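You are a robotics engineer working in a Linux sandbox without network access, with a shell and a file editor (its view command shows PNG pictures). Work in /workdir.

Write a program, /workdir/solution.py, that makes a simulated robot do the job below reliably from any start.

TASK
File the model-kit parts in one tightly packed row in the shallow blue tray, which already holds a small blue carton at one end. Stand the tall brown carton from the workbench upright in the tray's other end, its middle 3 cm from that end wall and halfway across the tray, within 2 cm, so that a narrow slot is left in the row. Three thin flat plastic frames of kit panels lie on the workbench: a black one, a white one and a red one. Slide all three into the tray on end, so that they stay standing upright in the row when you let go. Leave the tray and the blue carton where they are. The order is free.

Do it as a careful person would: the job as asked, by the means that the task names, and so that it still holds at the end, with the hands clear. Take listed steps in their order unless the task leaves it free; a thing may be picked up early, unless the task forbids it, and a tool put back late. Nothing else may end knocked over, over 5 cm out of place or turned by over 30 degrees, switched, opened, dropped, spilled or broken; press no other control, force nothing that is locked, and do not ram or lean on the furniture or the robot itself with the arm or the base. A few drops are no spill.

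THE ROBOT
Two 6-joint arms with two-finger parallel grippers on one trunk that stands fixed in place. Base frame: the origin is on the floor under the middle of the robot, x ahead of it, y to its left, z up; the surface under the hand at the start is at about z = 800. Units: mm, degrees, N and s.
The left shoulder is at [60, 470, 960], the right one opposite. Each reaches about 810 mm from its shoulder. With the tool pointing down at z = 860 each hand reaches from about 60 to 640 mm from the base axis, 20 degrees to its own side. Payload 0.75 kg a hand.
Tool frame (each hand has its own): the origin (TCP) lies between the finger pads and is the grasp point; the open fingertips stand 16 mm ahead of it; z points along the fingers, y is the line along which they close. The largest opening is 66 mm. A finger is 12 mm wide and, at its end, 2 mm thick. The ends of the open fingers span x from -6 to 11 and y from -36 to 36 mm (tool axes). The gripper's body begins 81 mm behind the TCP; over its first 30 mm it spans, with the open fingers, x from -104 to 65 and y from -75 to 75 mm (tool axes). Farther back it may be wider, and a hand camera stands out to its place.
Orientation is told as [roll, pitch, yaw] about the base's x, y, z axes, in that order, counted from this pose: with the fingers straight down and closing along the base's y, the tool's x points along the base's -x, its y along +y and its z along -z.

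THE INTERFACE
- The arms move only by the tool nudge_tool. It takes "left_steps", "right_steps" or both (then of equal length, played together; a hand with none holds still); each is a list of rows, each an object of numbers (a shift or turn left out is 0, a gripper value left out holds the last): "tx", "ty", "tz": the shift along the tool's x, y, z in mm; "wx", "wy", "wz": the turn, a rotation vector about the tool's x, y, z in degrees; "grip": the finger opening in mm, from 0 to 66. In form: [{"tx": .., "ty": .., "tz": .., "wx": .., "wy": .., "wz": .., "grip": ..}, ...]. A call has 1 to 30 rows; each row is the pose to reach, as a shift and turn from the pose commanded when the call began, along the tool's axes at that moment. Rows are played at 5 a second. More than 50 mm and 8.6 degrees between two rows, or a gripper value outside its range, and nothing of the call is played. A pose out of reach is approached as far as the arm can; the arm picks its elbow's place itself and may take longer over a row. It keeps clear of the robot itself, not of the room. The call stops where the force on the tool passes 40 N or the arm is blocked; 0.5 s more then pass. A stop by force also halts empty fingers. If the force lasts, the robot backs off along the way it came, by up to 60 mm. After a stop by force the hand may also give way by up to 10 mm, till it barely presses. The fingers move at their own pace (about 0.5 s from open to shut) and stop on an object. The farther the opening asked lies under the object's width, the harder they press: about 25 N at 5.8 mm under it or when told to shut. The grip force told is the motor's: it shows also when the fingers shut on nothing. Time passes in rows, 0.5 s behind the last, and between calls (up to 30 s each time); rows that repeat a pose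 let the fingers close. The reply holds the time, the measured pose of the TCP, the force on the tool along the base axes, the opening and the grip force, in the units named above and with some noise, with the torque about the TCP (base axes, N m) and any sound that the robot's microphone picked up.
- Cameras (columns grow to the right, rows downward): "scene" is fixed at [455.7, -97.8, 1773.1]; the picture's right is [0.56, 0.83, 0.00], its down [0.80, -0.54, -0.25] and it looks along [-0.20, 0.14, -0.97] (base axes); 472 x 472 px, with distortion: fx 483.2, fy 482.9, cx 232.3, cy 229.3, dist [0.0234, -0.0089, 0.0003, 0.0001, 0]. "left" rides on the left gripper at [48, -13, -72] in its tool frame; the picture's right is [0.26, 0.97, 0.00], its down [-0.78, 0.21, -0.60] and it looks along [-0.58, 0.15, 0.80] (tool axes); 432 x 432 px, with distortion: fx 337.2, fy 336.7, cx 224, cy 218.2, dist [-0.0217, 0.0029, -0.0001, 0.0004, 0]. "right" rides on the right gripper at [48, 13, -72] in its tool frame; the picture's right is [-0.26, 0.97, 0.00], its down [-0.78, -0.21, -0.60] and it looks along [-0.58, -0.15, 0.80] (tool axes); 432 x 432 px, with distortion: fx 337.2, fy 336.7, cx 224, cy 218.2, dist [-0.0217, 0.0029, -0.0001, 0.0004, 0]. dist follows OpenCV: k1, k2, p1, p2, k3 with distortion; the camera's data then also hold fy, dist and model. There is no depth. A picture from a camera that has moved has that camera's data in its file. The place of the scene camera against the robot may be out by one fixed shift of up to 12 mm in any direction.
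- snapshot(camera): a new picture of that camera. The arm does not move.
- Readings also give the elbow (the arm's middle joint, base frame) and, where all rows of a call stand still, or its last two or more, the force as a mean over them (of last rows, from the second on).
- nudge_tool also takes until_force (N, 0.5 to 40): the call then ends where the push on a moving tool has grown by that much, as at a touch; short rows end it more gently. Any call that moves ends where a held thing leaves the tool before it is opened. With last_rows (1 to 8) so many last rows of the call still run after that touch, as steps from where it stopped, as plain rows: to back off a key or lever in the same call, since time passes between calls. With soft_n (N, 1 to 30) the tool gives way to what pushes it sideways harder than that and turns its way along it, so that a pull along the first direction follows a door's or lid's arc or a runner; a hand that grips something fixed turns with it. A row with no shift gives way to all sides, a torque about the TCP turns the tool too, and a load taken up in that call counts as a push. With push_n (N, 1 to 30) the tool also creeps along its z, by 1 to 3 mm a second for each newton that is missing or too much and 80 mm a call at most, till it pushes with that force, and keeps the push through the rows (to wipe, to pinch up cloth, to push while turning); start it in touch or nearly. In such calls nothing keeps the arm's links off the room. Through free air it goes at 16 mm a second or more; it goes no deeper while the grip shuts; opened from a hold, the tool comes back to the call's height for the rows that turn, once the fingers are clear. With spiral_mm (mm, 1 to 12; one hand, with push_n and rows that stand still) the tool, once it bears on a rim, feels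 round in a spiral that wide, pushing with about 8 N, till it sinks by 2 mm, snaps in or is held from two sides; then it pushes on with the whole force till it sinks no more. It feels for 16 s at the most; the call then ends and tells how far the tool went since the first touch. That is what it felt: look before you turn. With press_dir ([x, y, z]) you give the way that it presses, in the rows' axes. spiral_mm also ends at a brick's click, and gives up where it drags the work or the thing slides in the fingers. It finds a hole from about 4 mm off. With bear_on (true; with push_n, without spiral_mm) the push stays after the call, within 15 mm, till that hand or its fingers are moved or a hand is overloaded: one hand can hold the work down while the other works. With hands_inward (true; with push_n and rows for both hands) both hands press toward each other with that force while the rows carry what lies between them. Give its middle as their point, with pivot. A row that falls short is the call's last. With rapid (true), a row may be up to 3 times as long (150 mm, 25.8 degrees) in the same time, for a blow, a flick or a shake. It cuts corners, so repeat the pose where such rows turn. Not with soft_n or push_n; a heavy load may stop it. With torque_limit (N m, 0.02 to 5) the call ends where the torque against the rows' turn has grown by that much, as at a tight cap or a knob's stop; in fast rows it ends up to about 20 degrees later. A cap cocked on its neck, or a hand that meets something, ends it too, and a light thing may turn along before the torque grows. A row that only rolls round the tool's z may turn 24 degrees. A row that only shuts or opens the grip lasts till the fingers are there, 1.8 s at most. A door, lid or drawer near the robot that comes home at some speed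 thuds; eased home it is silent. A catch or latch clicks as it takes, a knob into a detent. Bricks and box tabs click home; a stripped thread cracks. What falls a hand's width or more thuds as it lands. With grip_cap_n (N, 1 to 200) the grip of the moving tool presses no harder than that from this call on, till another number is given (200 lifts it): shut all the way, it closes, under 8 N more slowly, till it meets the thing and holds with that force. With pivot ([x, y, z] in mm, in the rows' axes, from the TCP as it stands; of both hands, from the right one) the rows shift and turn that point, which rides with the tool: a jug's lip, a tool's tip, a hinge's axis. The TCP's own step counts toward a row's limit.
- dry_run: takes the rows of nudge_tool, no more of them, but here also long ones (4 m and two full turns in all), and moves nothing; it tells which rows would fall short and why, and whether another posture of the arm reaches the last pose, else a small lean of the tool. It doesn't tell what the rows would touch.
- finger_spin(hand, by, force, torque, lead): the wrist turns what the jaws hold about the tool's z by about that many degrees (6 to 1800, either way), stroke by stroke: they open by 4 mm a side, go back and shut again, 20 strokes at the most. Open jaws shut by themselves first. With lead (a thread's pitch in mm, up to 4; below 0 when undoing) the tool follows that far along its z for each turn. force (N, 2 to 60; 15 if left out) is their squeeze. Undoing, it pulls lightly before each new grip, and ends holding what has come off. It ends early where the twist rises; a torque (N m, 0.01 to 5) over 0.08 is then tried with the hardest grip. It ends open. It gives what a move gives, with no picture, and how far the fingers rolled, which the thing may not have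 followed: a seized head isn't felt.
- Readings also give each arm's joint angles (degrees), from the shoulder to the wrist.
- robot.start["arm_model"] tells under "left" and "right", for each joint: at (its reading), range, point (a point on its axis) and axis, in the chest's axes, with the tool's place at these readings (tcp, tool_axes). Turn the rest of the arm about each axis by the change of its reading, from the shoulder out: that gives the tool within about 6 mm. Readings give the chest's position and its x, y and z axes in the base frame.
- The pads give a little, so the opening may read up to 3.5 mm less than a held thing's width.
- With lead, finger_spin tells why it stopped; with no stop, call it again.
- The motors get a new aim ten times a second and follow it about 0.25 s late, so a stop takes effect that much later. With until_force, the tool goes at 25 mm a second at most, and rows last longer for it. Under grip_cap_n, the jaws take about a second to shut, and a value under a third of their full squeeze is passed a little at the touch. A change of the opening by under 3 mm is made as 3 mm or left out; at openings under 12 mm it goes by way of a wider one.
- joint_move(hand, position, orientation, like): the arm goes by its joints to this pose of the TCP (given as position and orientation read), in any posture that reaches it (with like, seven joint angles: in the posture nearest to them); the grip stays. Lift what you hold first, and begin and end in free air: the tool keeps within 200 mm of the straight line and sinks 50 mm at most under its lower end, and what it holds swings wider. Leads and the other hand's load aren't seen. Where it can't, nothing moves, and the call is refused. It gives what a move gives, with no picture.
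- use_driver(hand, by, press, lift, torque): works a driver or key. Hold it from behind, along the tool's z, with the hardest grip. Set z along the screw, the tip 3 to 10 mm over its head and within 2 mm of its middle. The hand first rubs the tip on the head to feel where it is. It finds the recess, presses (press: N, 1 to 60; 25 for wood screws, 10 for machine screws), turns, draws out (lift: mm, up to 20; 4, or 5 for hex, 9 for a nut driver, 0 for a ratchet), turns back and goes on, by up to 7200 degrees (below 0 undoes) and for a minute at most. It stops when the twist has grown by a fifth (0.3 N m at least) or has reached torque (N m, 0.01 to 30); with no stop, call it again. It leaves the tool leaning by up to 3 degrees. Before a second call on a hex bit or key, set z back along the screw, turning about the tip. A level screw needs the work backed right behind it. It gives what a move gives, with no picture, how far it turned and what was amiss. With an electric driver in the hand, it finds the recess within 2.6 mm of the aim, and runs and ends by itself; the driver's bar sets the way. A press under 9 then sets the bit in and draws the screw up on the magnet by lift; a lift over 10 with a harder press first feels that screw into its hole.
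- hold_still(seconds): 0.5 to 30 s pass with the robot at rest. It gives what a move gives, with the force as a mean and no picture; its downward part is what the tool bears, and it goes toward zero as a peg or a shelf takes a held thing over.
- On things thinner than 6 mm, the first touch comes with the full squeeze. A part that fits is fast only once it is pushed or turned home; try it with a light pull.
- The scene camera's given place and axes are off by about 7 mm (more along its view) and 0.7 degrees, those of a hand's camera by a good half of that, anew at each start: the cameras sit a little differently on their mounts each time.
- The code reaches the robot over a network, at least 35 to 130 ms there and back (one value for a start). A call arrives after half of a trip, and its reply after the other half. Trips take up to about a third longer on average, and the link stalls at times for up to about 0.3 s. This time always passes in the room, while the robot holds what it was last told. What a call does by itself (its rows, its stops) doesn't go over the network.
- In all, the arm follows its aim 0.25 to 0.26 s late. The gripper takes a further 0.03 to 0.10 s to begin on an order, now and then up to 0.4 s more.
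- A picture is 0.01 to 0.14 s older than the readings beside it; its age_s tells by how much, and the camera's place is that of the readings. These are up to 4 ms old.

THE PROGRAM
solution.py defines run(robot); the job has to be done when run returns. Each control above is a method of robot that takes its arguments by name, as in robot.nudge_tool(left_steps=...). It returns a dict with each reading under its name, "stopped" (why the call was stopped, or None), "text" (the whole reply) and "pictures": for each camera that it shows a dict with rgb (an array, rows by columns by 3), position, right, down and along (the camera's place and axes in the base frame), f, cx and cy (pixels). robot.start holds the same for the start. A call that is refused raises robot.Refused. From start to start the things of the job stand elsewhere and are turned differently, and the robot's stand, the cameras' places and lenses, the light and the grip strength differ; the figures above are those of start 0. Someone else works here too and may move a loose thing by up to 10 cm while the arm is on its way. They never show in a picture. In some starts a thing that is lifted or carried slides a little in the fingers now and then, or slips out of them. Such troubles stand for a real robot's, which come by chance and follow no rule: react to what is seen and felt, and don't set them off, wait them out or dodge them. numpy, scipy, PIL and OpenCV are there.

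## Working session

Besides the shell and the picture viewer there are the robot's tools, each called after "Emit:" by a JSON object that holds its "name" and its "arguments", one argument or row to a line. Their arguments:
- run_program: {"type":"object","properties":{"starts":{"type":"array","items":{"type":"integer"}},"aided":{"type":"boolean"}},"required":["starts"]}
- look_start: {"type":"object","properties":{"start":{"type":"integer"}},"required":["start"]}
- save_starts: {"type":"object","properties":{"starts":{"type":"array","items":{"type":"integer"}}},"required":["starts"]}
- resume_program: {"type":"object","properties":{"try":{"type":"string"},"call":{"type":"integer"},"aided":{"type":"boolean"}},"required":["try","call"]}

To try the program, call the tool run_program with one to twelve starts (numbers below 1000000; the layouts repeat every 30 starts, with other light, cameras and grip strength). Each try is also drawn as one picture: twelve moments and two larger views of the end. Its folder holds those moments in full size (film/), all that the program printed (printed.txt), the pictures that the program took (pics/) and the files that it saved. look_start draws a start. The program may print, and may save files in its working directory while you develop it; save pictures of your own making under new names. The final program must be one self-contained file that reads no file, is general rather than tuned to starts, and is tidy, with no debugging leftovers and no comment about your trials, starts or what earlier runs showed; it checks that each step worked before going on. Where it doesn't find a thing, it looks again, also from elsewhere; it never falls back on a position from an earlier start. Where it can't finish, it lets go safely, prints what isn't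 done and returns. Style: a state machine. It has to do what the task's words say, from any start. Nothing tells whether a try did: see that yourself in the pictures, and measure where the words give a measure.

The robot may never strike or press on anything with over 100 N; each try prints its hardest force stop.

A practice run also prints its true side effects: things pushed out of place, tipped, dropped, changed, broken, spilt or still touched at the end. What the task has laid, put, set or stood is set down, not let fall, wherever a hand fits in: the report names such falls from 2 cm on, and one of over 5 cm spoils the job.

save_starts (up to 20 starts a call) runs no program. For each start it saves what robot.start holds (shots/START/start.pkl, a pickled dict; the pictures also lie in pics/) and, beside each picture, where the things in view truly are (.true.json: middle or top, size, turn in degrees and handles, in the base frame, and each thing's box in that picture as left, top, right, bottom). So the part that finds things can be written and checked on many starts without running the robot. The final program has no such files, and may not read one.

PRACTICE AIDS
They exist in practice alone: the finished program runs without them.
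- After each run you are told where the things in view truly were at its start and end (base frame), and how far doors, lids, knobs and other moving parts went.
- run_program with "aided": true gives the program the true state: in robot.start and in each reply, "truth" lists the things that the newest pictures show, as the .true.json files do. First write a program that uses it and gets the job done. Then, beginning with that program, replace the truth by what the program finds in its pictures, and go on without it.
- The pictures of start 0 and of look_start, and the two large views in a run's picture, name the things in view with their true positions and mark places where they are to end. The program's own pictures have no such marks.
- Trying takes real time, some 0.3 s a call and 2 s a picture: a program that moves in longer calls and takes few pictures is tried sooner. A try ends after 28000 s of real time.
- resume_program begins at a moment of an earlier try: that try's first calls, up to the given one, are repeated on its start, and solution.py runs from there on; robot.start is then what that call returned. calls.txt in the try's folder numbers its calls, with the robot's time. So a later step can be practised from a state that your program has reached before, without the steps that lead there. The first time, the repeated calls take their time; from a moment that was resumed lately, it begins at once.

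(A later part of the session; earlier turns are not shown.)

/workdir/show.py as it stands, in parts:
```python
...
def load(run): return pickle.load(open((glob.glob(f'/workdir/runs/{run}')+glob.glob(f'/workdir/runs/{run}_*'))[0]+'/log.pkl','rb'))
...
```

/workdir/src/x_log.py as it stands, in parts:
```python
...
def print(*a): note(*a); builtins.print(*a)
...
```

```bash
cd /workdir && cat src/b_vision.py
```

```text
# ---------------------------------------------------------------- models of the things

class Shape:
    """A union of boxes (middle, size), with sample points on its edges and faces."""

    def __init__(self, boxes, spacing, keep=None):
        self.middle = np.array([box[0] for box in boxes], float)
        self.half = np.array([box[1] for box in boxes], float) / 2
        self.centre = self.middle.mean(0)
        axes = np.eye(3)
        edges, faces = [], []
        for middle, half in zip(self.middle, self.half):
            ticks = [((np.arange(n) + 0.5) / n * 2 - 1) * h
                     for h, n in zip(half, np.maximum(np.round(2 * half / spacing), 1))]
            for i, j, k in ((0, 1, 2), (1, 2, 0), (2, 0, 1)):
                for a in (axes[j], -axes[j]):
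                    faces += [(middle + a * half + axes[i] * s + axes[k] * t, a)
                              for s in ticks[i][::2] for t in ticks[k][::2]]
                    for b in (axes[k], -axes[k]):
                        edges += [(middle + (a + b) * half + axes[i] * t, axes[i], a, b, 2 * half[[i, j, k]])
                                  for t in ticks[i] if half[i] > 5]
        edges, faces = np.array(edges), np.array(faces)
        across = 0.2 * (edges[:, 2] - edges[:, 3])
        real = np.ones(len(edges), bool) if keep is None else keep(edges)
        for along in (-1.2, 0, 1.2):
            spot = edges[:, 0] + along * edges[:, 1]
            real &= (self.distance(spot + across) > 0) & (self.distance(spot - across) > 0)
        self.edges = edges[real]
        self.faces = faces[self.distance(faces[:, 0] + 0.2 * faces[:, 1]) > 0]

    def distance(self, points):
        out = np.abs(points[:, None] - self.middle) - self.half
        return (norm(np.maximum(out, 0)) + np.minimum(out.max(2), 0)).min(1)

    def hides(self, eye, points):
        ray = (points - eye)[:, None] + 1e-9
        one, two = (self.middle - self.half - eye) / ray, (self.middle + self.half - eye) / ray
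        enter, leave = np.minimum(one, two).max(2), np.maximum(one, two).min(2)
        return ((enter < leave) & (enter < 1) & (leave > 0)).any(1)


def clear_of_round_corners(edges):
    x, y, z = np.abs(edges[:, 0]).T
    return ((x < 35) | (y < 55)) & (z > 10)


# A frame's x runs along its length. The brown carton's y runs along the row, and so does the tray's,
# away from the blue carton, which is part of the tray's shape.
FRAME = Shape([((0, y, 0), (90, 3, 2.6)) for y in (-26, 26)]
              + [((x, 0, 0), (3, 49, 2.6)) for x in (-43.5, -15, 15, 43.5)]
              + [((x, 0, -0.2), (16, 34, 0.8)) for x in (-29, 0, 29)], 4)
FRAME_SLAB = Shape([((0, 0, 0), (92, 57, 4))], 20)
BROWN = Shape([((0, 0, 45), (75, 50, 90))], 4)
TRAY = Shape([((0, 0, 2), (84, 124, 4)), ((0, -30, 39), (50, 60, 70))]
             + [((x, 0, 12.5), (3, 130, 25)) for x in (-43.5, 43.5)]
             + [((0, y, 12.5), (84, 3, 25)) for y in (-63.5, 63.5)], 4, clear_of_round_corners)


def finger_outline(gap, side, length=30.0):
    """Outer edge, tip and inner edge of one finger as the hand camera sees them (tool frame)."""
    outer, front, back = (6.72, gap / 2 + 2.65, 16), (6.72, gap / 2, 16), (-2.97, gap / 2, 16)
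    points = [np.add(outer, np.multiply((0.204, 0.422, -1), 0.6 * length)), outer, front, back,
              np.add(back, np.multiply((-0.357, 0.098, -1), length))]
    return np.array(points) * (1, side, 1)


# ---------------------------------------------------------------- vision

WOOD_RED_TO_GREEN = 1.25        # the bench serves for the white balance


def ramp(values, zero, one):
    return np.clip((values - zero) / (one - zero), 0, 1)


def blur(image, sigma):
    return cv2.GaussianBlur(image, (0, 0), sigma)


def colour_maps(light, red, blue):
    """How much each pixel looks like each colour, from 0 to 1; thin things are judged against the wood near them."""
    wood = np.float32(ramp(blue, 0.27, 0.23) * ramp(red, 0.02, 0.04) * ramp(light, 0.35, 0.6))
    wood_light, wood_red, wood_blue = (
        (blur(values * wood, 25) + 0.02 * np.average(values, weights=wood + 1e-6)) / (blur(wood, 25) + 0.02)
        for values in (light, red, blue))
    brighter, redder, bluer = light / wood_light, red - wood_red, blue - wood_blue
    neutral = ramp(blue, 0.41, 0.37) * ramp(red, 0.10, 0.06) * ramp(red, -0.07, -0.04)
    grey = ramp(blue, 0.18, 0.25) * neutral * ramp(light, 0.85, 0.65)
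    maps = {
        "bench": ramp(blue, 0.33, 0.30) * ramp(red, 0.01, 0.03) * ramp(light, 0.3, 0.5),
        "grey": grey,
        "blue": ramp(blue, 0.33, 0.37) * ramp(red, -0.03, -0.06),
        "brown": ramp(blue, 0.14, 0.19) * ramp(blue, 0.32, 0.28) * ramp(red, 0.01, 0.035) * ramp(red, 0.19, 0.15),
        "white": ramp(blue, 0.22, 0.27) * neutral * ramp(brighter, 0.8, 1.1),
        "black": np.maximum(grey, ramp(brighter, 0.95, 0.85) * ramp(bluer, 0.0, 0.03)
                            * ramp(redder, 0.02, 0.0) * ramp(red, -0.02, 0.0)),
        "red": np.maximum(ramp(red, 0.10, 0.14) * ramp(red + 0.5 * blue, 0.19, 0.24),
                          ramp(redder, 0.015, 0.04) * ramp(bluer, -0.04, -0.02)),
    }
    return {name: np.float32(values) for name, values in maps.items()}


def doubled(direction):
    """Unit vectors with their angle doubled, so that opposite directions agree."""
    return np.c_[direction[:, 0] ** 2 - direction[:, 1] ** 2, 2 * direction[:, 0] * direction[:, 1]]


def edge_directions(channels, valid):
    """For each pixel its edge normal, doubled, of length near 1 on a clear edge."""
    gx, gy = (cv2.Sobel(channels, cv2.CV_32F, *order, scale=1 / 8) for order in ((1, 0), (0, 1)))
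    xx, xy, yy = (gx * gx).sum(2), (gx * gy).sum(2), (gy * gy).sum(2)
    grain = np.median((xx + yy)[valid > 0]) if valid.any() else 1.0
    scale = cv2.dilate(xx + yy, np.ones((3, 3))) + 4 * grain + 1e-9
    return np.float32(np.dstack([xx - yy, 2 * xy]) * (valid / scale)[..., None])


class Fit:
    """A fitted pose with the share of its edges and of its colour that the picture bears out."""

    def __init__(self, T, edges, colour, spread):
        self.T, self.edges, self.colour, self.spread = T, edges, colour, spread
        self.good, self.merit = edges > 0.55 and colour > 0.35, edges + 0.4 * colour

    def __lt__(self, other):
        return self.merit < other.merit


class View:
    """An undistorted picture with its camera's pose; fits shapes to the edges in it."""

    def __init__(self, picture, camera=None):
        self.K = np.array([[picture["f"], 0, picture["cx"]],
                           [0, picture.get("fy", picture["f"]), picture["cy"]], [0, 0, 1.0]])
        axes = np.array([picture["right"], picture["down"], picture["along"]]).T
        self.T = pose(axes, picture["position"]) if camera is None else camera
        self.size = picture["rgb"].shape[1::-1]
        grid = cv2.initUndistortRectifyMap(self.K, np.array(picture.get("dist", np.zeros(5)), float),
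                                           None, self.K, self.size, cv2.CV_32FC1)
        self.rgb = cv2.remap(np.float32(picture["rgb"]), *grid, cv2.INTER_LINEAR, borderMode=cv2.BORDER_REPLICATE)
        red, green, blue = cv2.split(blur(self.rgb, 0.7))
        wood = (blue < 0.45 * green) & (red > green) & (red < 1.6 * green)
        if wood.mean() > 0.03:
            red *= WOOD_RED_TO_GREEN / np.median(red[wood] / green[wood])
        total = red + green + blue + 20
        light, redness, blueness = total / np.percentile(total, 70), (red - green) / total, (blue + 6) / total
        self.channels = np.float32(np.dstack([light, 2.5 * redness * light, 2.5 * (blueness - 1 / 3) * light]))
        self.colours = colour_maps(light, redness, blueness)
        self.grain = 0.003 + np.percentile(norm(np.diff(self.channels, axis=0)), 45)
        self.blurred = {}
        self.valid = np.zeros(total.shape, np.uint8)
        self.valid[4:-4, 4:-4] = 1
        self.random = np.random.default_rng(0)

    def ignore(self, points, border=1):
        hull = cv2.convexHull(np.int32(self.project(points)))
        cv2.fillConvexPoly(self.valid, hull, 0)
        cv2.polylines(self.valid, [hull], True, 0, border)

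    def mask_fingers(self, tool, gap):
        for side in (-1, 1):
            self.ignore(apply(tool, [*finger_outline(gap, side, 90), (-20, side * (gap / 2 + 60), -50)]), 7)

    def project(self, points):
        local = (points - self.T[:3, 3]) @ self.T[:3, :3]
        return local[..., :2] / np.maximum(local[..., 2:], 5) * self.K.diagonal()[:2] + self.K[:2, 2]

    def at(self, image, pixels):
        index = np.clip(pixels + 0.5, 0, np.subtract(self.size, 1)).astype(int)
        return image[index[..., 1], index[..., 0]]

    def unhidden(self, points, bodies):
        seen = self.at(self.valid, self.project(points)) > 0
        for shape, T in bodies:
            seen &= ~shape.hides(apply(inv(T), self.T[:3, 3]), apply(inv(T), points))
        return seen

    def visible_edges(self, shape, T, others):
        """Edge points in view, their outward normals in the picture, their sharpness, and which are on the outline."""
        point, along, one, two, size = shape.edges.transpose(1, 0, 2)
        seen = self.unhidden(apply(T, point + 0.05 * (one + two)), [(shape, T), *others])
        point, along, one, two, size = shape.edges[seen].transpose(1, 0, 2)
        eye = apply(inv(T), self.T[:3, 3])
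        sight = eye - point
        aside = np.cross(along, sight)
        sharp = np.minimum(1.0, 1.5 * norm(aside) / norm(sight))
        aside *= (1.5 * norm(sight) / self.K[0, 0] / norm(aside))[:, None]
        ahead, behind = (shape.hides(eye, eye + 3 * (point + way * aside - eye)) for way in (1, -1))
        aside[ahead] *= -1
        pixel = self.project(apply(T, point))
        tangent = self.project(apply(T, point + along)) - pixel
        normal = tangent[:, ::-1] * (1, -1) / (norm(tangent)[:, None] + 1e-9)
        normal *= np.sign(((self.project(apply(T, point + aside)) - pixel) * normal).sum(1))[:, None]
        for face, other, width in ((one, two, size[:, 2:]), (two, one, size[:, 1:2])):
            strip = np.abs(((self.project(apply(T, point - other * width)) - pixel) * normal).sum(1))
            sharp /= 1 + ((face * sight).sum(1) > 0) * np.minimum(strip, 2) ** 2 * ramp(strip, 6, 3)
        return point, normal, sharp, ahead != behind

    def visible_faces(self, shape, T, others):
        point, normal = shape.faces.transpose(1, 0, 2)
        sight = apply(inv(T), self.T[:3, 3]) - point
        facing = (normal * sight).sum(1) > 0.2 * norm(sight)
        return point[facing & self.unhidden(apply(T, point + 0.05 * normal), [(shape, T), *others])]

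    def nearest_edges(self, pixel, normal, reach):
        """Offset along each normal to the best edge within reach, and whether there is one."""
        step = 0.5
        offsets = np.arange(-reach - 1, reach + 1.01, step)
        tangent = normal[:, ::-1] * (1, -1)
        spots = (pixel[:, None, None] + normal[:, None, None] * offsets[:, None, None]
                 + tangent[:, None, None] * np.arange(-2.0, 3)[:, None])
        profile = np.stack([map_coordinates(channel, [spots[..., 1], spots[..., 0]], order=1, mode="nearest").mean(2)
                            for channel in cv2.split(self.channels)], -1)
        slope = norm(profile[:, 2:] - profile[:, :-2])
        before, here, after = slope[:, :-2], slope[:, 1:-1], slope[:, 2:]
        merit = np.sqrt(here) * (here > before) * (here >= after) * np.exp(-0.5 * (offsets[2:-2] / reach) ** 2)
        best = np.arange(len(pixel)), merit.argmax(1)
        fine = 0.5 * (after[best] - before[best]) / (2 * here[best] - before[best] - after[best] + 1e-9)
        found = ramp(here[best], self.grain, 2.2 * self.grain) * (merit[best] > 0)
        return offsets[2:-2][best[1]] + step * np.clip(fine, -1, 1), found

    def refine(self, shape, colour, start, prior, sigma, others=(), first_reach=3):
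        """Robust least squares on the edges; sigma is the prior's spread (3 shifts, 3 turns, base axes)."""
        T = start
        for reach in (first_reach, 0.75 * first_reach, 2, 1.5, 1.5):
            point, normal, sharp, outline = self.visible_edges(shape, T, others)
            if len(point) < 12:
                return Fit(T, 0.0, 0.0, sigma)
            pixel = self.project(apply(T, point))
            offset, found = self.nearest_edges(pixel, normal, reach)
            moved = [self.project(apply(nudged(T, 0.01 * unit, shape.centre), point)) for unit in np.eye(6)]
            slopes = ((moved - pixel) * normal).sum(2).T / 0.01
            pull = np.r_[apply(prior, shape.centre) - apply(T, shape.centre), rotvec(prior @ inv(T))]
            change = np.zeros(6)
            for _ in range(4):
                miss = offset - slopes @ change
                weight = 2 * sharp * found / (1 + (miss / (0.25 * reach ** 2)) ** 2) ** 2
                cover = np.linalg.inv(slopes.T @ (slopes * weight[:, None]) + np.diag(sigma ** -2.0))
                change = cover @ (slopes.T @ (weight * offset) + pull / sigma ** 2)
            T = nudged(T, change, shape.centre)
        inside = self.at(self.colours[colour], self.project(apply(T, self.visible_faces(shape, T, others))))
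        borne_out = np.average(found * ramp(np.abs(miss), 1.2, 0.5), weights=sharp * (0.15 + outline))
        return Fit(T, borne_out, inside.sum() / max(len(inside), 1), np.sqrt(cover.diagonal()))

    def locate(self, shape, colour, guess, mm, degrees, others=()):
        """The pose near the guess that fits the picture best; mm and degrees tell how far off it may be."""
        sigma = np.r_[np.broadcast_to(mm, 3), np.broadcast_to(degrees, 3)].astype(float)
        fits = [self.refine(shape, colour, guess, guess, sigma, others)]
        if fits[0].edges > 0.9 and fits[0].good:
            return fits[0]
        starts = [start for _, start in self.likely_shifts(shape, colour, guess, sigma, others, 4)]
        for start in starts + [None, None]:
            start = max(fits).T if start is None else start
            start = self.anneal(shape, colour, start, guess, sigma, others)
            fits += [self.refine(shape, colour, start, guess, sigma, others, reach) for reach in (2.5, 6)]
        return max(fits)

    def find(self, shape, colour, height, rim, degrees, others, doubted):
        """Search the whole bench for a level shape at that height, by its edges at `rim` above its origin."""
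        x, y = np.meshgrid(np.arange(120, 740, 2.0), np.arange(-620, 620, 2.0))
        pixel = np.float32(self.project(np.dstack([x, y, 0 * x + height + rim])))
        valid = self.at(self.valid, pixel)
        directions = blur(edge_directions(cv2.remap(self.channels, pixel, None, cv2.INTER_LINEAR), valid), 0.7)
        tint = ramp(blur(self.at(self.colours[colour], pixel) * valid, 8), 0.0, 0.2)
        top = shape.edges[(np.abs(shape.edges[:, 0, 2] - rim) < 1.5) & (shape.edges[:, 1, 2] == 0)]
        yaws, scores = np.arange(0, 180, 6), []
        for yaw in yaws:
            point, along = apply(turn(z=yaw), top[:, 0]), apply(turn(z=yaw), top[:, 1])
            template = np.zeros((85, 85, 2), np.float32)
            cell = np.int32(np.round(point / 2 + 42))
            template[cell[:, 1], cell[:, 0]] = -doubled(along) / len(top)
            scores.append(sum(cv2.filter2D(directions[..., i], -1, template[..., i]) for i in (0, 1)))
        score, best_yaw = np.max(scores, 0) * tint, yaws[np.argmax(scores, 0)]
        peaks = np.flatnonzero((score == cv2.dilate(score, np.ones((9, 9)))) & (score > 0.7 * score.max()))
        guesses = [shift(x.flat[peak], y.flat[peak], height) @ turn(z=best_yaw.flat[peak])
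                   for peak in peaks[np.argsort(-score.flat[peaks])][:4]]
        fits = [self.locate(shape, colour, guess, (2, 2, 4), (degrees, degrees, 3), others) for guess in guesses]
        merits = [fit.merit + 0.4 * self.bench_around(shape, fit.T)
                  - 0.2 * sum(apart(fit.T, T)[0] < 20 for T in doubted) for fit in fits]
        plausible = [(merit, fit) for merit, fit in zip(merits, fits) if merit > 1.15 and fit.colour > 0.35]
        return max(plausible)[1] if plausible else None

    def bench_around(self, shape, T):
        """The share of bare bench in a narrow band around the shape."""
        hull, band = cv2.convexHull(np.int32(self.project(apply(T, shape.edges[:, 0])))), np.zeros_like(self.valid)
        cv2.polylines(band, [hull], True, 1, 13)
        cv2.polylines(band, [hull], True, 0, 5)
        cv2.fillConvexPoly(band, hull, 0)
        return np.average(self.colours["bench"], weights=band * self.valid + 1e-6)

    def levels(self, colour):
        """Edge directions and the colour's map, blurred from coarse to fine."""
        if colour not in self.blurred:
            layers = np.dstack([edge_directions(self.channels, self.valid),
                                np.where(self.valid, self.colours[colour], np.float32(0.4))])
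            self.blurred[colour] = [blur(layers, width) * np.float32([gain, gain, 1])
                                    for width, gain in ((4, 3), (2, 2), (1, 1.3))]
        return self.blurred[colour]

    def scorer(self, shape, T, others):
        """A function that rates many small changes of the pose at once against a blurred picture."""
        point, normal, sharp, outline = self.visible_edges(shape, T, others)
        weight = np.sqrt(sharp) * (0.4 + outline)
        some = self.random.permutation(len(point))[:130]
        face = self.random.permutation(self.visible_faces(shape, T, others))[:50]
        per_edge = np.c_[doubled(normal), 0 * weight] * weight[:, None]
        weights = np.vstack([per_edge[some] / (weight[some].sum() + 1),
                             np.tile((0, 0, 0.6 / (len(face) + 1)), (len(face), 1))])
        centre = apply(T, shape.centre)
        arms = apply(T, np.vstack([point[some], face])) - centre

        def score(changes, level):
            moved = arms @ rot(changes[:, 3:]).transpose(0, 2, 1) + (centre + changes[:, :3])[:, None]
            return np.einsum("npc,pc->n", self.at(level, self.project(moved)), weights)
        return score

    def across_sight(self, point):
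        """Two directions square to the line of sight to a point, and the size of a pixel there."""
        sight = point - self.T[:3, 3]
        return np.linalg.svd(sight[None])[2][1:], norm(sight) / self.K[0, 0]

    def likely_shifts(self, shape, colour, guess, sigma, others, count, level=0):
        """The best few (score, pose) among all shifts of the guess across the picture."""
        across, pixel = self.across_sight(apply(guess, shape.centre))
        spread = across * sigma[:3] ** 2
        ticks = np.arange(0, 3 * sigma[:3].max(), (3 - level) * pixel)
        ticks = np.r_[-ticks[:0:-1], ticks]
        seen = np.stack(np.meshgrid(ticks, ticks), -1).reshape(-1, 2)
        shifts = seen @ np.linalg.solve(spread @ across.T, spread)
        scores = self.scorer(shape, guess, others)(np.c_[shifts, 0 * shifts], self.levels(colour)[level])
        scores -= 0.005 * norm(shifts / sigma[:3]) ** 2
        found = []
        while len(found) < count and np.isfinite(scores.max()):
            best = scores.argmax()
            found.append((scores[best], shift(*shifts[best]) @ guess))
            scores[norm(seen - seen[best]) < 9 * pixel] = -np.inf
        return found

    def anneal(self, shape, colour, start, prior, sigma, others):
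        """Random search over all six degrees of freedom, narrowing as the blur is taken away."""
        across, pixel = self.across_sight(apply(start, shape.centre))
        cover = np.diag(sigma ** 2)
        cover[:3, :3] = np.linalg.inv(np.diag(sigma[:3] ** -2) + across.T @ across / (4 * pixel) ** 2)
        changes = self.random.multivariate_normal(np.zeros(6), cover, 600)
        begun = np.r_[apply(start, shape.centre) - apply(prior, shape.centre), rotvec(start @ inv(prior))]
        score = self.scorer(shape, start, others)
        for level in (0, 0, 1, 1, 1, 2, 2, 2, 2):
            scores = score(changes, self.levels(colour)[level]) - 0.004 * norm((changes + begun) / sigma) ** 2
            elite = changes[np.argsort(-scores)[:30]]
            scatter = self.random.normal(size=(300, 30)) @ (elite - elite.mean(0)) * 0.14
            changes = np.vstack([elite[:5], np.repeat(elite[:20], 15, 0) + scatter])
        return nudged(start, elite[0], shape.centre)


def nudged(T, change, centre):
    """The pose shifted, and turned about its own point `centre`, along the base axes."""
    pivot = apply(T, centre)
    return pose(rot(change[3:]), pivot + change[:3]) @ shift(*-pivot) @ T


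def fit_camera_mount(picture, tool, gap):
    """The hand camera's true pose in the tool frame, from the outlines of the two fingers."""
    view = View(picture)
    given = inv(tool) @ view.T
    share = np.linspace(0.12, 0.88, 12)[:, None]
    lines = [(outline[i], outline[i + 1], side) for side in (-1, 1)
             for outline in [finger_outline(gap, side)] for i in (0, 2, 3)]
    points = np.vstack([a + (b - a) * share for a, b, _ in lines])
    view.T = given
    tangent = np.repeat([side * (view.project(b) - view.project(a)) for a, b, side in lines], len(share), 0)
    normal = tangent[:, ::-1] * (1, -1) / -norm(tangent)[:, None]
    dark = view.colours["grey"]
    moves = view.random.normal(size=(8000, 3)) * 5
    for width in (4, 2, 1):
        level, pixels = blur(dark, width), view.project(points - moves[:, None])
        contrast = view.at(level, pixels - 2 * width * normal) - view.at(level, pixels + 2 * width * normal)
        best = moves[contrast.mean(1).argmax()]
        moves = best + view.random.normal(size=(2000, 3)) * 0.3 * width
    change, sigma = np.r_[best, 0, 0, 0], np.array([4, 4, 5, 0.25, 0.25, 0.25])

    def outline_at(values):
        view.T = nudged(given, values, np.zeros(3))
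        return view.project(points)
    for reach in (3, 2, 2, 1.5):
        slopes = np.stack([((outline_at(change + 0.01 * unit) - outline_at(change)) * normal).sum(1)
                           for unit in np.eye(6)], 1) / 0.01
        offset, found = view.nearest_edges(outline_at(change), normal, reach)
        weight = 3 * found / (1 + (offset / (0.3 * reach)) ** 2)
        change = change + np.linalg.solve(slopes.T @ (slopes * weight[:, None]) + np.diag(sigma ** -2.0),
                                          slopes.T @ (weight * offset) - change / sigma ** 2)
    return nudged(given, change, np.zeros(3)), np.mean(found * (np.abs(offset) < 0.6))
```

```bash
cd /workdir && cat t_tau.py; cat t_stall.py; cat summ.py; cat ed.py; cat mk.sh; cat t_tilt.py
```

```text
from show import *
import re
class R: pass
def push(a,r):
    axis=about(2,a.sign*a.joints[0])[:,1]; lever=a.reading[:3,3]-a.shoulder
    return -axis@(np.cross(lever,a.force)+1000*np.array(r[a.hand+'_torque']))/norm(lever[:2])
for d in sorted(sum([glob.glob(f'/workdir/runs/{r}') for r in sys.argv[1:]],[])):
    L=pickle.load(open(d+'/log.pkl','rb')); st=None; r=R(); r.start=L[0][3]; a=Arm(r,'right'); z0=0; o=''; n=0
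    for e in L:
        if e[0]=='state':
            st=e
            if e[1]=='OFFER_FRAME': n=len(e[3]['row'])
        if e[0]=='call' and 'right_position' in e[3]:
            a.read(e[3]); dz=z0-a.reading[2,3]; z0=a.reading[2,3]
            if st and st[1] in('AIM_FRAME','SLIDE_FRAME') and n==3: o+=' %.1f/%.0f'%(push(a,e[3]),dz) if e[1]=='nudge_tool' else ' [%.1f]'%push(a,e[3])
    print(d[-7:],o)
from show import *
import re
class R: pass
for d in sorted(sum([glob.glob(f'/workdir/runs/{r}_start*') for r in sys.argv[1:]],[])):
    L=pickle.load(open(d+'/log.pkl','rb')); st=None; o=''; foot=None; out=[]
    for e in L:
        if e[0]=='state':
            st=e
            if e[1]=='OFFER_FRAME': o=f"n{len(e[3]['row'])}"; foot=None; fs=[]
            if e[1] in('RELEASE_FRAME','RECOVER') and o: out.append(o); o=''
        if not st or st[1] not in('AIM_FRAME','SLIDE_FRAME'): continue
        if e[0]=='call' and e[1]=='nudge_tool': fs.append(e[3]['right_force'][2])
        if e[0]=='note' and e[1].startswith('foot'):
            v=[float(x) for x in re.findall(r'-?\d+\.\d*',e[1])]
            o+=(' !%.0f'%max(fs) if fs and max(fs)>7.4 else '')+' %.1f@%.0f'%(v[1],v[2]); fs=[]
    print(d[-7:],' | '.join(x for x in out if x[1]!='1' and len(x)>3))
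# summ.py RUNPREFIX : troubles, catches, time and final truth per start
from show import *
import re,os
for d in sorted(glob.glob(f'/workdir/runs/{sys.argv[1]}_start*'),key=lambda d:int(re.search(r'start(\d+)',d)[1])):
    if not os.path.exists(d+'/log.pkl'): continue
    L=pickle.load(open(d+'/log.pkl','rb')); k=-1; o=[]; t=0; steps=''
    for e in L:
        if e[0]=='call':
            k+=e[1]=='snapshot'; t=e[3].get('time',t); n=e[4]
        if e[0]=='note':
            if re.match(r'[A-Z_]+:|CATCH|Not done|The row',e[1]) or 'Error' in e[1]: o.append(f'#{k}c{n} '+e[1][-110:])
            if e[1].startswith('step'): w=e[1].split(); steps+=f' {w[1][:2]}{w[2][0].upper()}{w[3][0].lower()}'
    print(d.split('/')[-1],f'{n} calls {k} pics {t:.0f}s |',steps,'\n    ','\n     '.join(o))
def sub(f,a,b):
    f='/workdir/src/'+f; s=open(f).read(); assert s.count(a)==1,(s.count(a),a); open(f,'w').write(s.replace(a,b))
def between(f,a,b,new):
    f='/workdir/src/'+f; s=open(f).read(); i=s.index(a); j=s.index(b,i+1); open(f,'w').write(s[:i]+new+s[j:])
cd /workdir; cat src/[a-w]_*.py src/x_log.py > solution.py; python3 -m pyflakes solution.py 2>/dev/null | head; python3 -m py_compile solution.py
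# last known truth (tilt) of things in each run
from show import *
import re
for d in sorted(glob.glob(f'/workdir/runs/{sys.argv[1]}_start*'),key=lambda d:int(re.search(r'start(\d+)',d)[1])):
    L=pickle.load(open(d+'/log.pkl','rb')); P=pics(L); t=P[-1][3]
    if not t: continue
    T=[x for x in t if 'parts tray' in x['name'] and 'centre' in x]; c=np.array(T[0]['centre']) if T else 0
    print(d.split('/')[-1],c,' '.join('%s%s/%s'%({'box of model ballast':'B','box of model diodes':'D'}.get(x['name'],'f'),(np.array(x['centre'])-c).astype(int).tolist(),x['tilt']) for x in t if 'centre' in x and 'tray' not in x['name']).replace(', ',','))
```

```bash
cd /workdir && export OMP_NUM_THREADS=1; python3 t_tau.py '019_start4[0-6]' '018_start2[4-7]'; python3 t_stall.py 017 018 019
```

```text
start24  0.9/0 -0.6/-0 5.1/1 4.7/3 5.8/2 [4.8] -4.0/-2 -4.6/-6 4.4/0 0.2/2 5.4/2 4.8/2 [5.2] 6.0/0 5.6/3 4.6/6 [5.1] 5.1/2 4.4/1 5.1/3 6.0/4 5.4/4 5.4/3 4.7/4 [4.7] 4.5/1 5.9/3 4.2/3 3.3/4 4.6/4 5.4/3 [5.0] 5.4/0 5.2/4 5.0/3 5.8/4 5.7/3 5.1/4 5.3/2 [5.9] 4.6/1 4.4/3 6.0/2
start25  0.3/5 2.1/-1 4.7/1 5.7/4 [5.5] 5.6/3 5.1/3 5.1/2 [6.1] 4.8/2 4.1/3 [5.0] 5.5/1 5.6/2 5.0/3 5.0/4 6.4/5 5.8/4 5.9/1 [5.1] 2.3/5 4.5/2 4.8/2 4.3/4 5.0/4 5.2/4 [5.4] 5.1/2 1.7/5 5.5/1 5.2/4 5.5/3 4.7/1 6.0/2 [4.8] 5.7/1 5.0/3 7.2/1
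start26  0.7/1 4.4/2 5.5/1 5.5/1 [4.6] 3.6/3 4.9/3 4.4/2 [5.0] 4.4/2 4.4/1 4.4/1 [4.8] 4.3/2 4.8/2 4.5/4 5.1/3 4.8/5 4.5/3 4.5/2 [4.6] 4.5/1 4.3/2 4.5/5 4.7/4 4.2/4 5.1/4 [4.1] 4.1/2 5.5/2 4.6/3 4.7/4 4.7/4 4.5/2 [4.8] 4.8/-0 5.5/1 4.7/3
start27  1.7/4 2.3/-0 4.8/2 4.2/2 5.2/1 [5.0] 5.2/2 6.0/3 4.9/4 [6.5] 4.0/3 5.0/0 4.5/3 [3.8] 5.9/2 6.0/2 5.8/3 3.2/6 4.9/2 5.7/3 5.0/2 [4.2] 5.5/1 3.3/4 4.3/2 5.0/3 5.1/3 5.4/4 5.4/1 5.9/3 [5.0] 2.8/4 3.7/1 3.7/3 5.2/4 2.3/4 [2.9] 5.3/1 5.4/1 5.1/4
start40  -0.0/4 0.2/-0 3.0/3 [3.7] 4.1/3 5.1/3 4.5/1 4.4/2 [5.2] 5.4/1 4.9/4 [5.3] 4.7/2 5.3/2 5.7/2 5.6/4 5.4/6 3.9/4 [4.7] 3.9/3 4.3/1 4.3/3 5.3/3 5.6/4 4.8/4 5.8/1 [4.5] 4.6/1 4.2/4 4.9/2 4.9/3 4.7/3 5.1/2 [5.4] 5.3/2 5.7/0 5.9/1 6.3/0 8.5/0
start41  1.4/4 0.2/-2 -4.1/0 -3.6/0 5.9/2 4.5/2 [5.2] 5.4/2 5.8/4 5.6/3 [4.9] 3.5/2 5.4/1 3.5/2 [3.5] 4.8/2 5.1/3 5.6/3 4.9/4 4.5/2 5.4/3 5.5/2 [5.2] 5.0/1 4.1/5 4.6/2 5.5/4 5.2/4 5.6/4 [4.9] 5.2/1 5.7/2 5.0/3 4.3/5 5.2/4 [4.7] 5.4/3 5.5/2
start42  0.7/-2 3.5/3 4.6/2 4.9/2 [5.6] 3.3/3 5.5/2 4.9/2 4.9/2 [6.1] 4.6/3 4.9/0 [6.3] 6.8/1 7.9/0 8.3/1 8.3/3 0.6/11
start43  0.9/4 4.8/1 3.7/2 [4.2] 4.2/2 5.1/2 6.0/4 [5.6] 5.7/1 5.6/3 [6.0] 4.9/3 4.9/2 5.4/3 4.9/2 5.9/4 5.9/4 5.0/2 [5.1] 5.6/2 5.4/2 6.2/3 5.8/4 6.3/4 6.3/4 [6.0] 5.2/1 5.6/3 5.2/4 5.0/4 4.6/4 [5.6] 4.7/4 5.1/0
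start44  1.1/4 1.0/-2 3.0/4 [4.2] 5.7/2 4.2/2 3.0/5 [3.1] 5.1/1 4.6/5 [4.6] 4.9/2 4.0/4 4.6/3 3.2/4 3.0/4 4.4/0 6.0/2 [5.1] 4.6/1 3.8/3 5.1/5 5.0/3 4.0/5 4.3/3 [4.3] 4.8/2 4.7/2 4.6/4 6.0/3 5.1/4 4.1/2 [4.1] 3.7/1 4.3/1 5.3/0 5.2/0
start45  1.5/3 0.4/0 5.6/2 5.3/2 [5.4] 5.6/2 4.8/3 5.1/4 [6.1] 5.4/3 3.3/2 [3.6] 4.2/1 5.6/2 4.9/2 5.3/4 5.3/4 6.3/4 5.3/1 [4.3] 6.3/1 5.6/2 4.5/4 7.6/2 8.8/0 -6.5/-3 [-6.5] -5.2/2 5.3/0 3.8/4 4.0/3 6.2/1 5.7/4 5.2/4 [4.6] 5.0/3 5.8/3 4.9/4 [5.0] 5.7/2 5.1/2
start46  0.0/3 3.6/1 5.0/0 5.0/0 6.1/0 7.8/0 9.0/0 [10.0] 6.6/0 6.6/0 8.4/0 5.7/5 5.9/8 [4.9] 0.7/1 4.9/3 4.7/3 [5.0] 5.2/2 4.7/2 5.3/4 [5.6] 5.5/2 3.9/3 [3.6] 5.0/2 4.5/2 5.7/4 5.3/3 4.8/4 5.7/4 4.5/2 [5.2] 4.5/2 4.8/2 5.3/3 4.3/5 5.6/3 5.7/3 5.2/2 [5.8] 4.8/2 5.4/2 4.0/4 4.7/5 5.2/2 [4.7] 4.7/4 5.5/1 6.1/1
start17 n2 4.9@80 5.0@71 3.6@64 4.0@44 4.3@25 4.5@9 | n3 3.9@79 4.1@72 4.5@66 2.8@47 3.0@27 3.3@9
start18 n2 6.7@79 6.8@71 2.4@65 2.1@44 2.7@25 2.9@9 | n3 2.9@78 4.1@70 3.1@65 2.1@46 2.3@27 3.3@10
start19 n2 6.8@78 6.8@70 5.0@66 5.7@84 5.8@89 5.2@105 5.2@96 5.8@96 4.4@94 6.2@98 4.2@94 3.8@94 | n2 6.8@79 6.8@72 3.4@64 3.8@45 3.8@25 3.4@7 | n3 4.5@80 4.7@70 3.0@66 3.3@45 1.8@24 4.0@8
start20 n2 3.9@79 5.5@69 4.5@66 2.8@46 3.2@26 3.9@10 | n3 4.6@79 !8 4.8@72 2.8@66 2.7@47 0.3@28 5.2@6
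start21 n2 5.3@80 5.8@71 4.3@66 3.6@45 4.1@26 3.7@8 | n3 3.8@77 3.9@71 3.8@66 2.5@47 2.7@27 3.2@9
start22 n2 5.8@78 6.4@69 5.9@67 3.2@46 4.5@28 -1.4@8 5.9@76 6.4@70 3.3@65 5.0@45 3.6@26 2.5@8 | n3 4.6@79 1.2@77 4.1@79 3.2@78 3.7@70 2.2@65 2.4@46 3.5@25 2.2@8
start23 n2 3.9@79 4.4@70 3.9@62 2.9@43 3.0@24 3.6@9 | n3 4.0@79 4.5@70 4.1@67 2.4@48 2.4@28 2.7@9
start24 
start25 n2 6.5@79 6.9@72 4.3@65 4.3@46 3.9@24 3.5@9 | n3 4.4@78 4.7@70 4.4@67 3.5@48 3.1@29 3.3@8
_start0 n2 7.5@80 3.3@79 3.4@71 4.9@66 5.1@46 2.7@26 3.7@11 | n3 4.3@78 4.1@71 3.6@66 2.3@47 3.0@27 2.8@10
_start1 n2 5.7@79 5.9@72 3.6@66 2.7@47 4.4@27 2.9@8 | n3 4.0@79 3.9@71 3.8@67 2.7@48 3.1@27 3.0@9
start24 n2 6.0@79 7.1@70 4.7@65 4.2@45 3.7@25 4.3@8 | n3 4.4@78 2.9@78 2.8@68 2.8@48 2.7@28 3.6@10
start25 n2 5.6@78 6.1@71 4.7@65 3.4@46 3.4@27 4.5@8 | n3 4.6@79 5.2@71 3.8@66 3.4@47 2.7@26 4.8@9
start26 n2 4.7@78 3.4@70 2.5@67 3.9@46 4.8@26 5.5@10 | n3 4.6@78 4.7@70 2.5@66 3.5@46 1.6@26 2.8@8
start27 n2 5.5@79 6.2@70 4.9@66 3.2@46 4.1@26 4.0@9 | n3 5.0@79 4.7@71 3.8@66 2.5@46 3.9@26 3.0@10
start28 n2 5.9@79 6.4@71 4.3@65 4.8@45 4.0@24 3.6@8 | n3 2.8@79 3.6@70 3.6@66 2.4@46 2.8@26 2.3@11
start29 n2 5.0@78 6.2@71 3.3@65 4.7@45 4.0@26 3.3@9 | n3 3.0@79 3.0@70 3.3@67 2.7@47 3.5@27 3.2@9
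_start3 n2 6.2@78 6.1@72 3.4@66 4.2@47 3.6@27 3.3@8 | n3 2.9@79 3.4@70 3.3@68 !9 3.0@49 3.2@30 !8 0.8@10
_start4 n2 6.3@79 6.2@72 5.2@67 3.4@47 2.8@27 4.8@8 | n3 3.7@79 4.4@70 3.3@66 2.9@45 3.3@26 3.4@10
start40 n2 4.7@79 5.2@71 3.7@67 4.0@48 3.2@28 4.1@10 | n3 4.6@80 4.5@70 1.7@65 1.2@44 4.3@24 4.0@8
start41 n2 5.5@78 5.5@71 5.0@67 3.7@47 3.5@27 5.5@9 | n3 3.4@80 3.7@71 2.3@65 2.5@45 2.5@24 3.2@9
start42 n2 4.7@78 5.5@71 4.6@67 2.8@47 4.3@28 4.6@10 | n3 4.0@79 5.2@70 4.9@66
start43 n2 4.4@78 4.6@72 3.4@66 4.5@46 3.7@26 3.5@8 | n3 4.3@79 4.2@71 3.3@66 3.4@45 2.3@25 2.2@9
start44 n2 6.2@77 6.4@70 3.8@64 4.2@45 3.9@24 3.7@9 | n3 4.5@80 4.1@71 3.6@66 3.1@46 3.2@26 4.4@8
start45 n2 5.7@80 5.5@70 4.7@65 3.3@46 2.4@26 5.3@8 | n3 4.4@80 4.0@71 2.1@65 3.4@46 !9 4.2@40 2.7@20 2.2@9
start46 n2 5.4@79 6.0@71 4.8@66 3.7@46 3.7@27 2.6@9 | n3 !10 5.1@86 | n3 4.5@80 5.1@71 2.4@65 2.7@44 2.6@25 3.0@10
start47 n2 5.9@79 !8 6.2@71 4.7@67 4.9@48 1.4@26 4.7@10
start48 n2 5.8@79 6.5@70 4.0@65 3.2@45 3.3@24 4.7@9 | n3 3.8@80 4.2@70 3.6@66 3.0@46 3.1@27 -0.6@7 5.0@79 5.3@72 2.9@66 3.1@46 2.8@27 2.3@10
start49 n2 5.0@78 5.0@71 3.9@65 4.6@45 3.8@23 4.1@10 | n3 4.2@80 3.9@69 3.9@66 2.9@44 3.2@24 3.4@9
start50 n2 4.4@80 5.8@70 4.5@67 3.5@48 4.0@29 3.4@10 | n3 4.8@78 4.6@71 3.5@67 2.4@47 2.2@26 3.7@9
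start51 n2 6.8@77 4.2@79 4.1@72 4.4@66 2.6@46 3.5@26 3.5@9 | n3 4.3@78 4.6@71 4.4@67 2.9@47 2.2@27 3.0@10
```

```bash
cd /workdir && export OMP_NUM_THREADS=1; cat > t_edge.py <<'E'
from show import *
import re
rows={1:[],2:[],3:[]}
for d in sorted(sum([glob.glob(f'/workdir/runs/{r}_start*') for r in sys.argv[1:]],[])):
    L=pickle.load(open(d+'/log.pkl','rb')); st=None; cur=None
    for e in L:
        if e[0]=='state':
            st=e
            if e[1]=='OFFER_FRAME': cur=[]; rows[len(e[3]['row'])].append(cur); cur.append(min(e[3]['row']['brown'][1,3],37))
        if not st or st[1] not in('AIM_FRAME','SLIDE_FRAME') or e[0]!='note': continue
        v=[float(x) for x in re.findall(r'-?\d+\.\d*',e[1])]
        if e[1].startswith('edge'): cur.append(v[0])
        if e[1].startswith('foot'): cur.append(v[1])
np.set_printoptions(precision=2,suppress=True,linewidth=200)
for n,r in rows.items():
    a=np.array([x[:9] for x in r if len(x)>=9]); print(n,len(a),'brown, (edge,y)*4\n',a.mean(0),'\n',a.std(0))
E
python3 t_edge.py 017 018 019; python3 show.py 019_start42 | tail -32
```

```text
1 30 brown, (edge,y)*4
 [36.85  0.8   5.72  0.51  6.26  0.21  4.84  0.18  4.65] 
 [0.36 0.82 1.12 0.54 1.22 0.37 0.8  0.09 0.75]
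2 31 brown, (edge,y)*4
 [36.81  0.08  5.6   0.04  5.73 -0.07  4.15  0.07  3.83] 
 [0.4  0.16 0.88 0.17 0.95 0.17 0.77 0.2  0.78]
3 28 brown, (edge,y)*4
 [36.8  -0.11  4.1  -0.2   4.1  -0.32  3.37 -0.26  2.79] 
 [0.42 0.31 0.6  0.35 0.78 0.32 0.7  0.35 0.49]
#48 c238 <red 0.90 1.00> | [1.8 0.9 0.2] | touch [-0.2 -0.5 0. -0. -0.2 -0.1] 0.01
#49 c242 <red 0.90 1.00> | hold [0.5 0.1 -0.1 0.1 0.1 0.6] | LAY_DOWN | down [-2. -3.7 1.4 -0.3 0.3 0.1] [-10.3 9.6 -1.5] | SURVEY
#50 c256 | red [363 154 60] 1.00 0.92 | PLAN | step red right OFFER_FRAME 0.97 30 None | APPROACH
#51 c260 <red 0.94 1.00> | [0.8 0.9 -1.5]
#52 c263 <red 0.94 1.00> | [0.8 0.7 -0.5] | miss [0.7 -0.4 18.1 -0.7 0.3 0.4]
#53 c266 <red 0.95 1.00> | [0.7 1. -0.3] | miss [0.3 -0.8 0. 0.2 0.2 -0. ] | GRASP
#54 c269 <red 0.93 1.00> | [0.5 0.8 -0.1] | touch [1.5 -0.5 0.6 0. -0.5 -0.1] 0.26
#55 c273 <red 0.92 1.00> | hold [-1.3 -0.4 -0.5 -0.2 0.3 -0.6] | OFFER_FRAME
#56 c277 <red 0.90 1.00> | hold [-1.3 -0.4 -0.5 -0. 0.4 -0.6] <blue 0.80 0.97> | [2.2 -0.1 0.4] | foot [5.4 -17.7 120.3 -0.3 -0.1 -0.8]
#57 c280 <red 0.88 1.00> | hold [-1.1 -0.5 -0.6 -0.1 0.3 -0.7] <blue 0.95 0.95> | [1.8 -0.2 0.7] | foot [-0.7 -11.5 81.8 0.1 0. -0.3] | AIM_FRAME
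#58 c286 <red 0.93 1.00> | hold [-1.2 -0.5 -0.6 -0.1 0.3 -0.7] <blue 0.96 0.97> | [2.2 -0.2 1.1] | edge 0.00 -0.04 4.44 | foot [-0.2 4. 79. -0.1 -0.1 0.1] | SLIDE_FRAME
#59 c292 <red 0.93 1.00> | hold [-1.3 -0.5 -0.6 -0.1 0.4 -0.7] <blue 0.95 0.97> | [2. -0.3 1. ] | edge -0.06 -0.07 3.86 | foot [0.2 5.2 70.5 0.2 -0.1 0. ]
#60 c296 <red 0.92 1.00> | hold [-1.3 -0.5 -0.6 -0.1 0.4 -0.7] <blue 0.96 0.97> | [2. -0.4 0.8] | edge -0.24 -0.15 3.36 | foot [0.8 4.9 66.4 0. -0.2 0.2] STOP 301 stopped in row 2 (right hand): the held thing left the tool; the commanded pose is now the measured one | SLIDE_FRAME: stopped in row 2 (right hand): the held thing left the tool | RECOVER | RELEASE_FRAME
#61 c307 <blue 0.79 0.90> | [1.9 0.7 0.9] <red 0.56 0.51> <red 0.54 0.57> <red 0.46 0.65> | filed [5. 5.6 5.7 1.8 0. 0. ] | RELEASE_FRAME: the red frame does not stand in the slot | RECOVER | SURVEY
#62 c313 | PLAN | SEARCH
#63 c316 <red 0.21 0.02>
#64 c319 <red 0.33 0.22> <red 0.36 0.33> <red 0.00 0.00> <red 0.34 0.35>
#65 c322 <red 0.29 0.19> <red 0.28 0.22> <red 0.37 0.02> <red 0.36 0.35>
#66 c325 <red 0.38 0.01> <red 0.34 0.01>
#67 c329 <red 0.32 0.20> <red 0.35 0.27> <red 0.44 0.34> <red 0.35 0.10>
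#68 c332 <red 0.48 0.00> <red 0.57 0.00> <red 0.48 0.00> <red 0.57 0.00>
#69 c335 <red 1.00 0.00> <red 0.66 0.00> <red 0.00 0.00> <red 0.42 0.00>
#70 c338 <red 0.33 0.15> <red 0.31 0.15> <red 0.36 0.15> <red 0.40 0.14> | SEARCH: found nothing more that can be picked up | RECOVER | SURVEY
#71 c340 | PLAN | SEARCH
#72 c343 <red 0.22 0.01>
#73 c346 <red 0.32 0.21> <red 0.38 0.28> <red 0.35 0.30> <red 0.00 0.00>
#74 c349 <red 0.38 0.02> <red 0.38 0.35> <red 0.30 0.16> <red 0.35 0.22>
#75 c352 <red 0.35 0.01> <red 0.39 0.00>
#76 c356 <red 0.28 0.20> <red 0.37 0.23> <red 0.37 0.12> <red 0.33 0.10>
#77 c359 <red 0.49 0.00> <red 0.55 0.00> <red 0.66 0.00> <red 0.77 0.00>
#78 c362 <red 1.00 0.00> <red 0.69 0.00> <red 0.00 0.00> <red 0.40 0.00>
#79 c365 <red 0.29 0.19> <red 0.33 0.18> <red 0.30 0.17> <red 0.39 0.15> | SEARCH: found nothing more that can be picked up | RECOVER | Not done. Missing from the row: red
```

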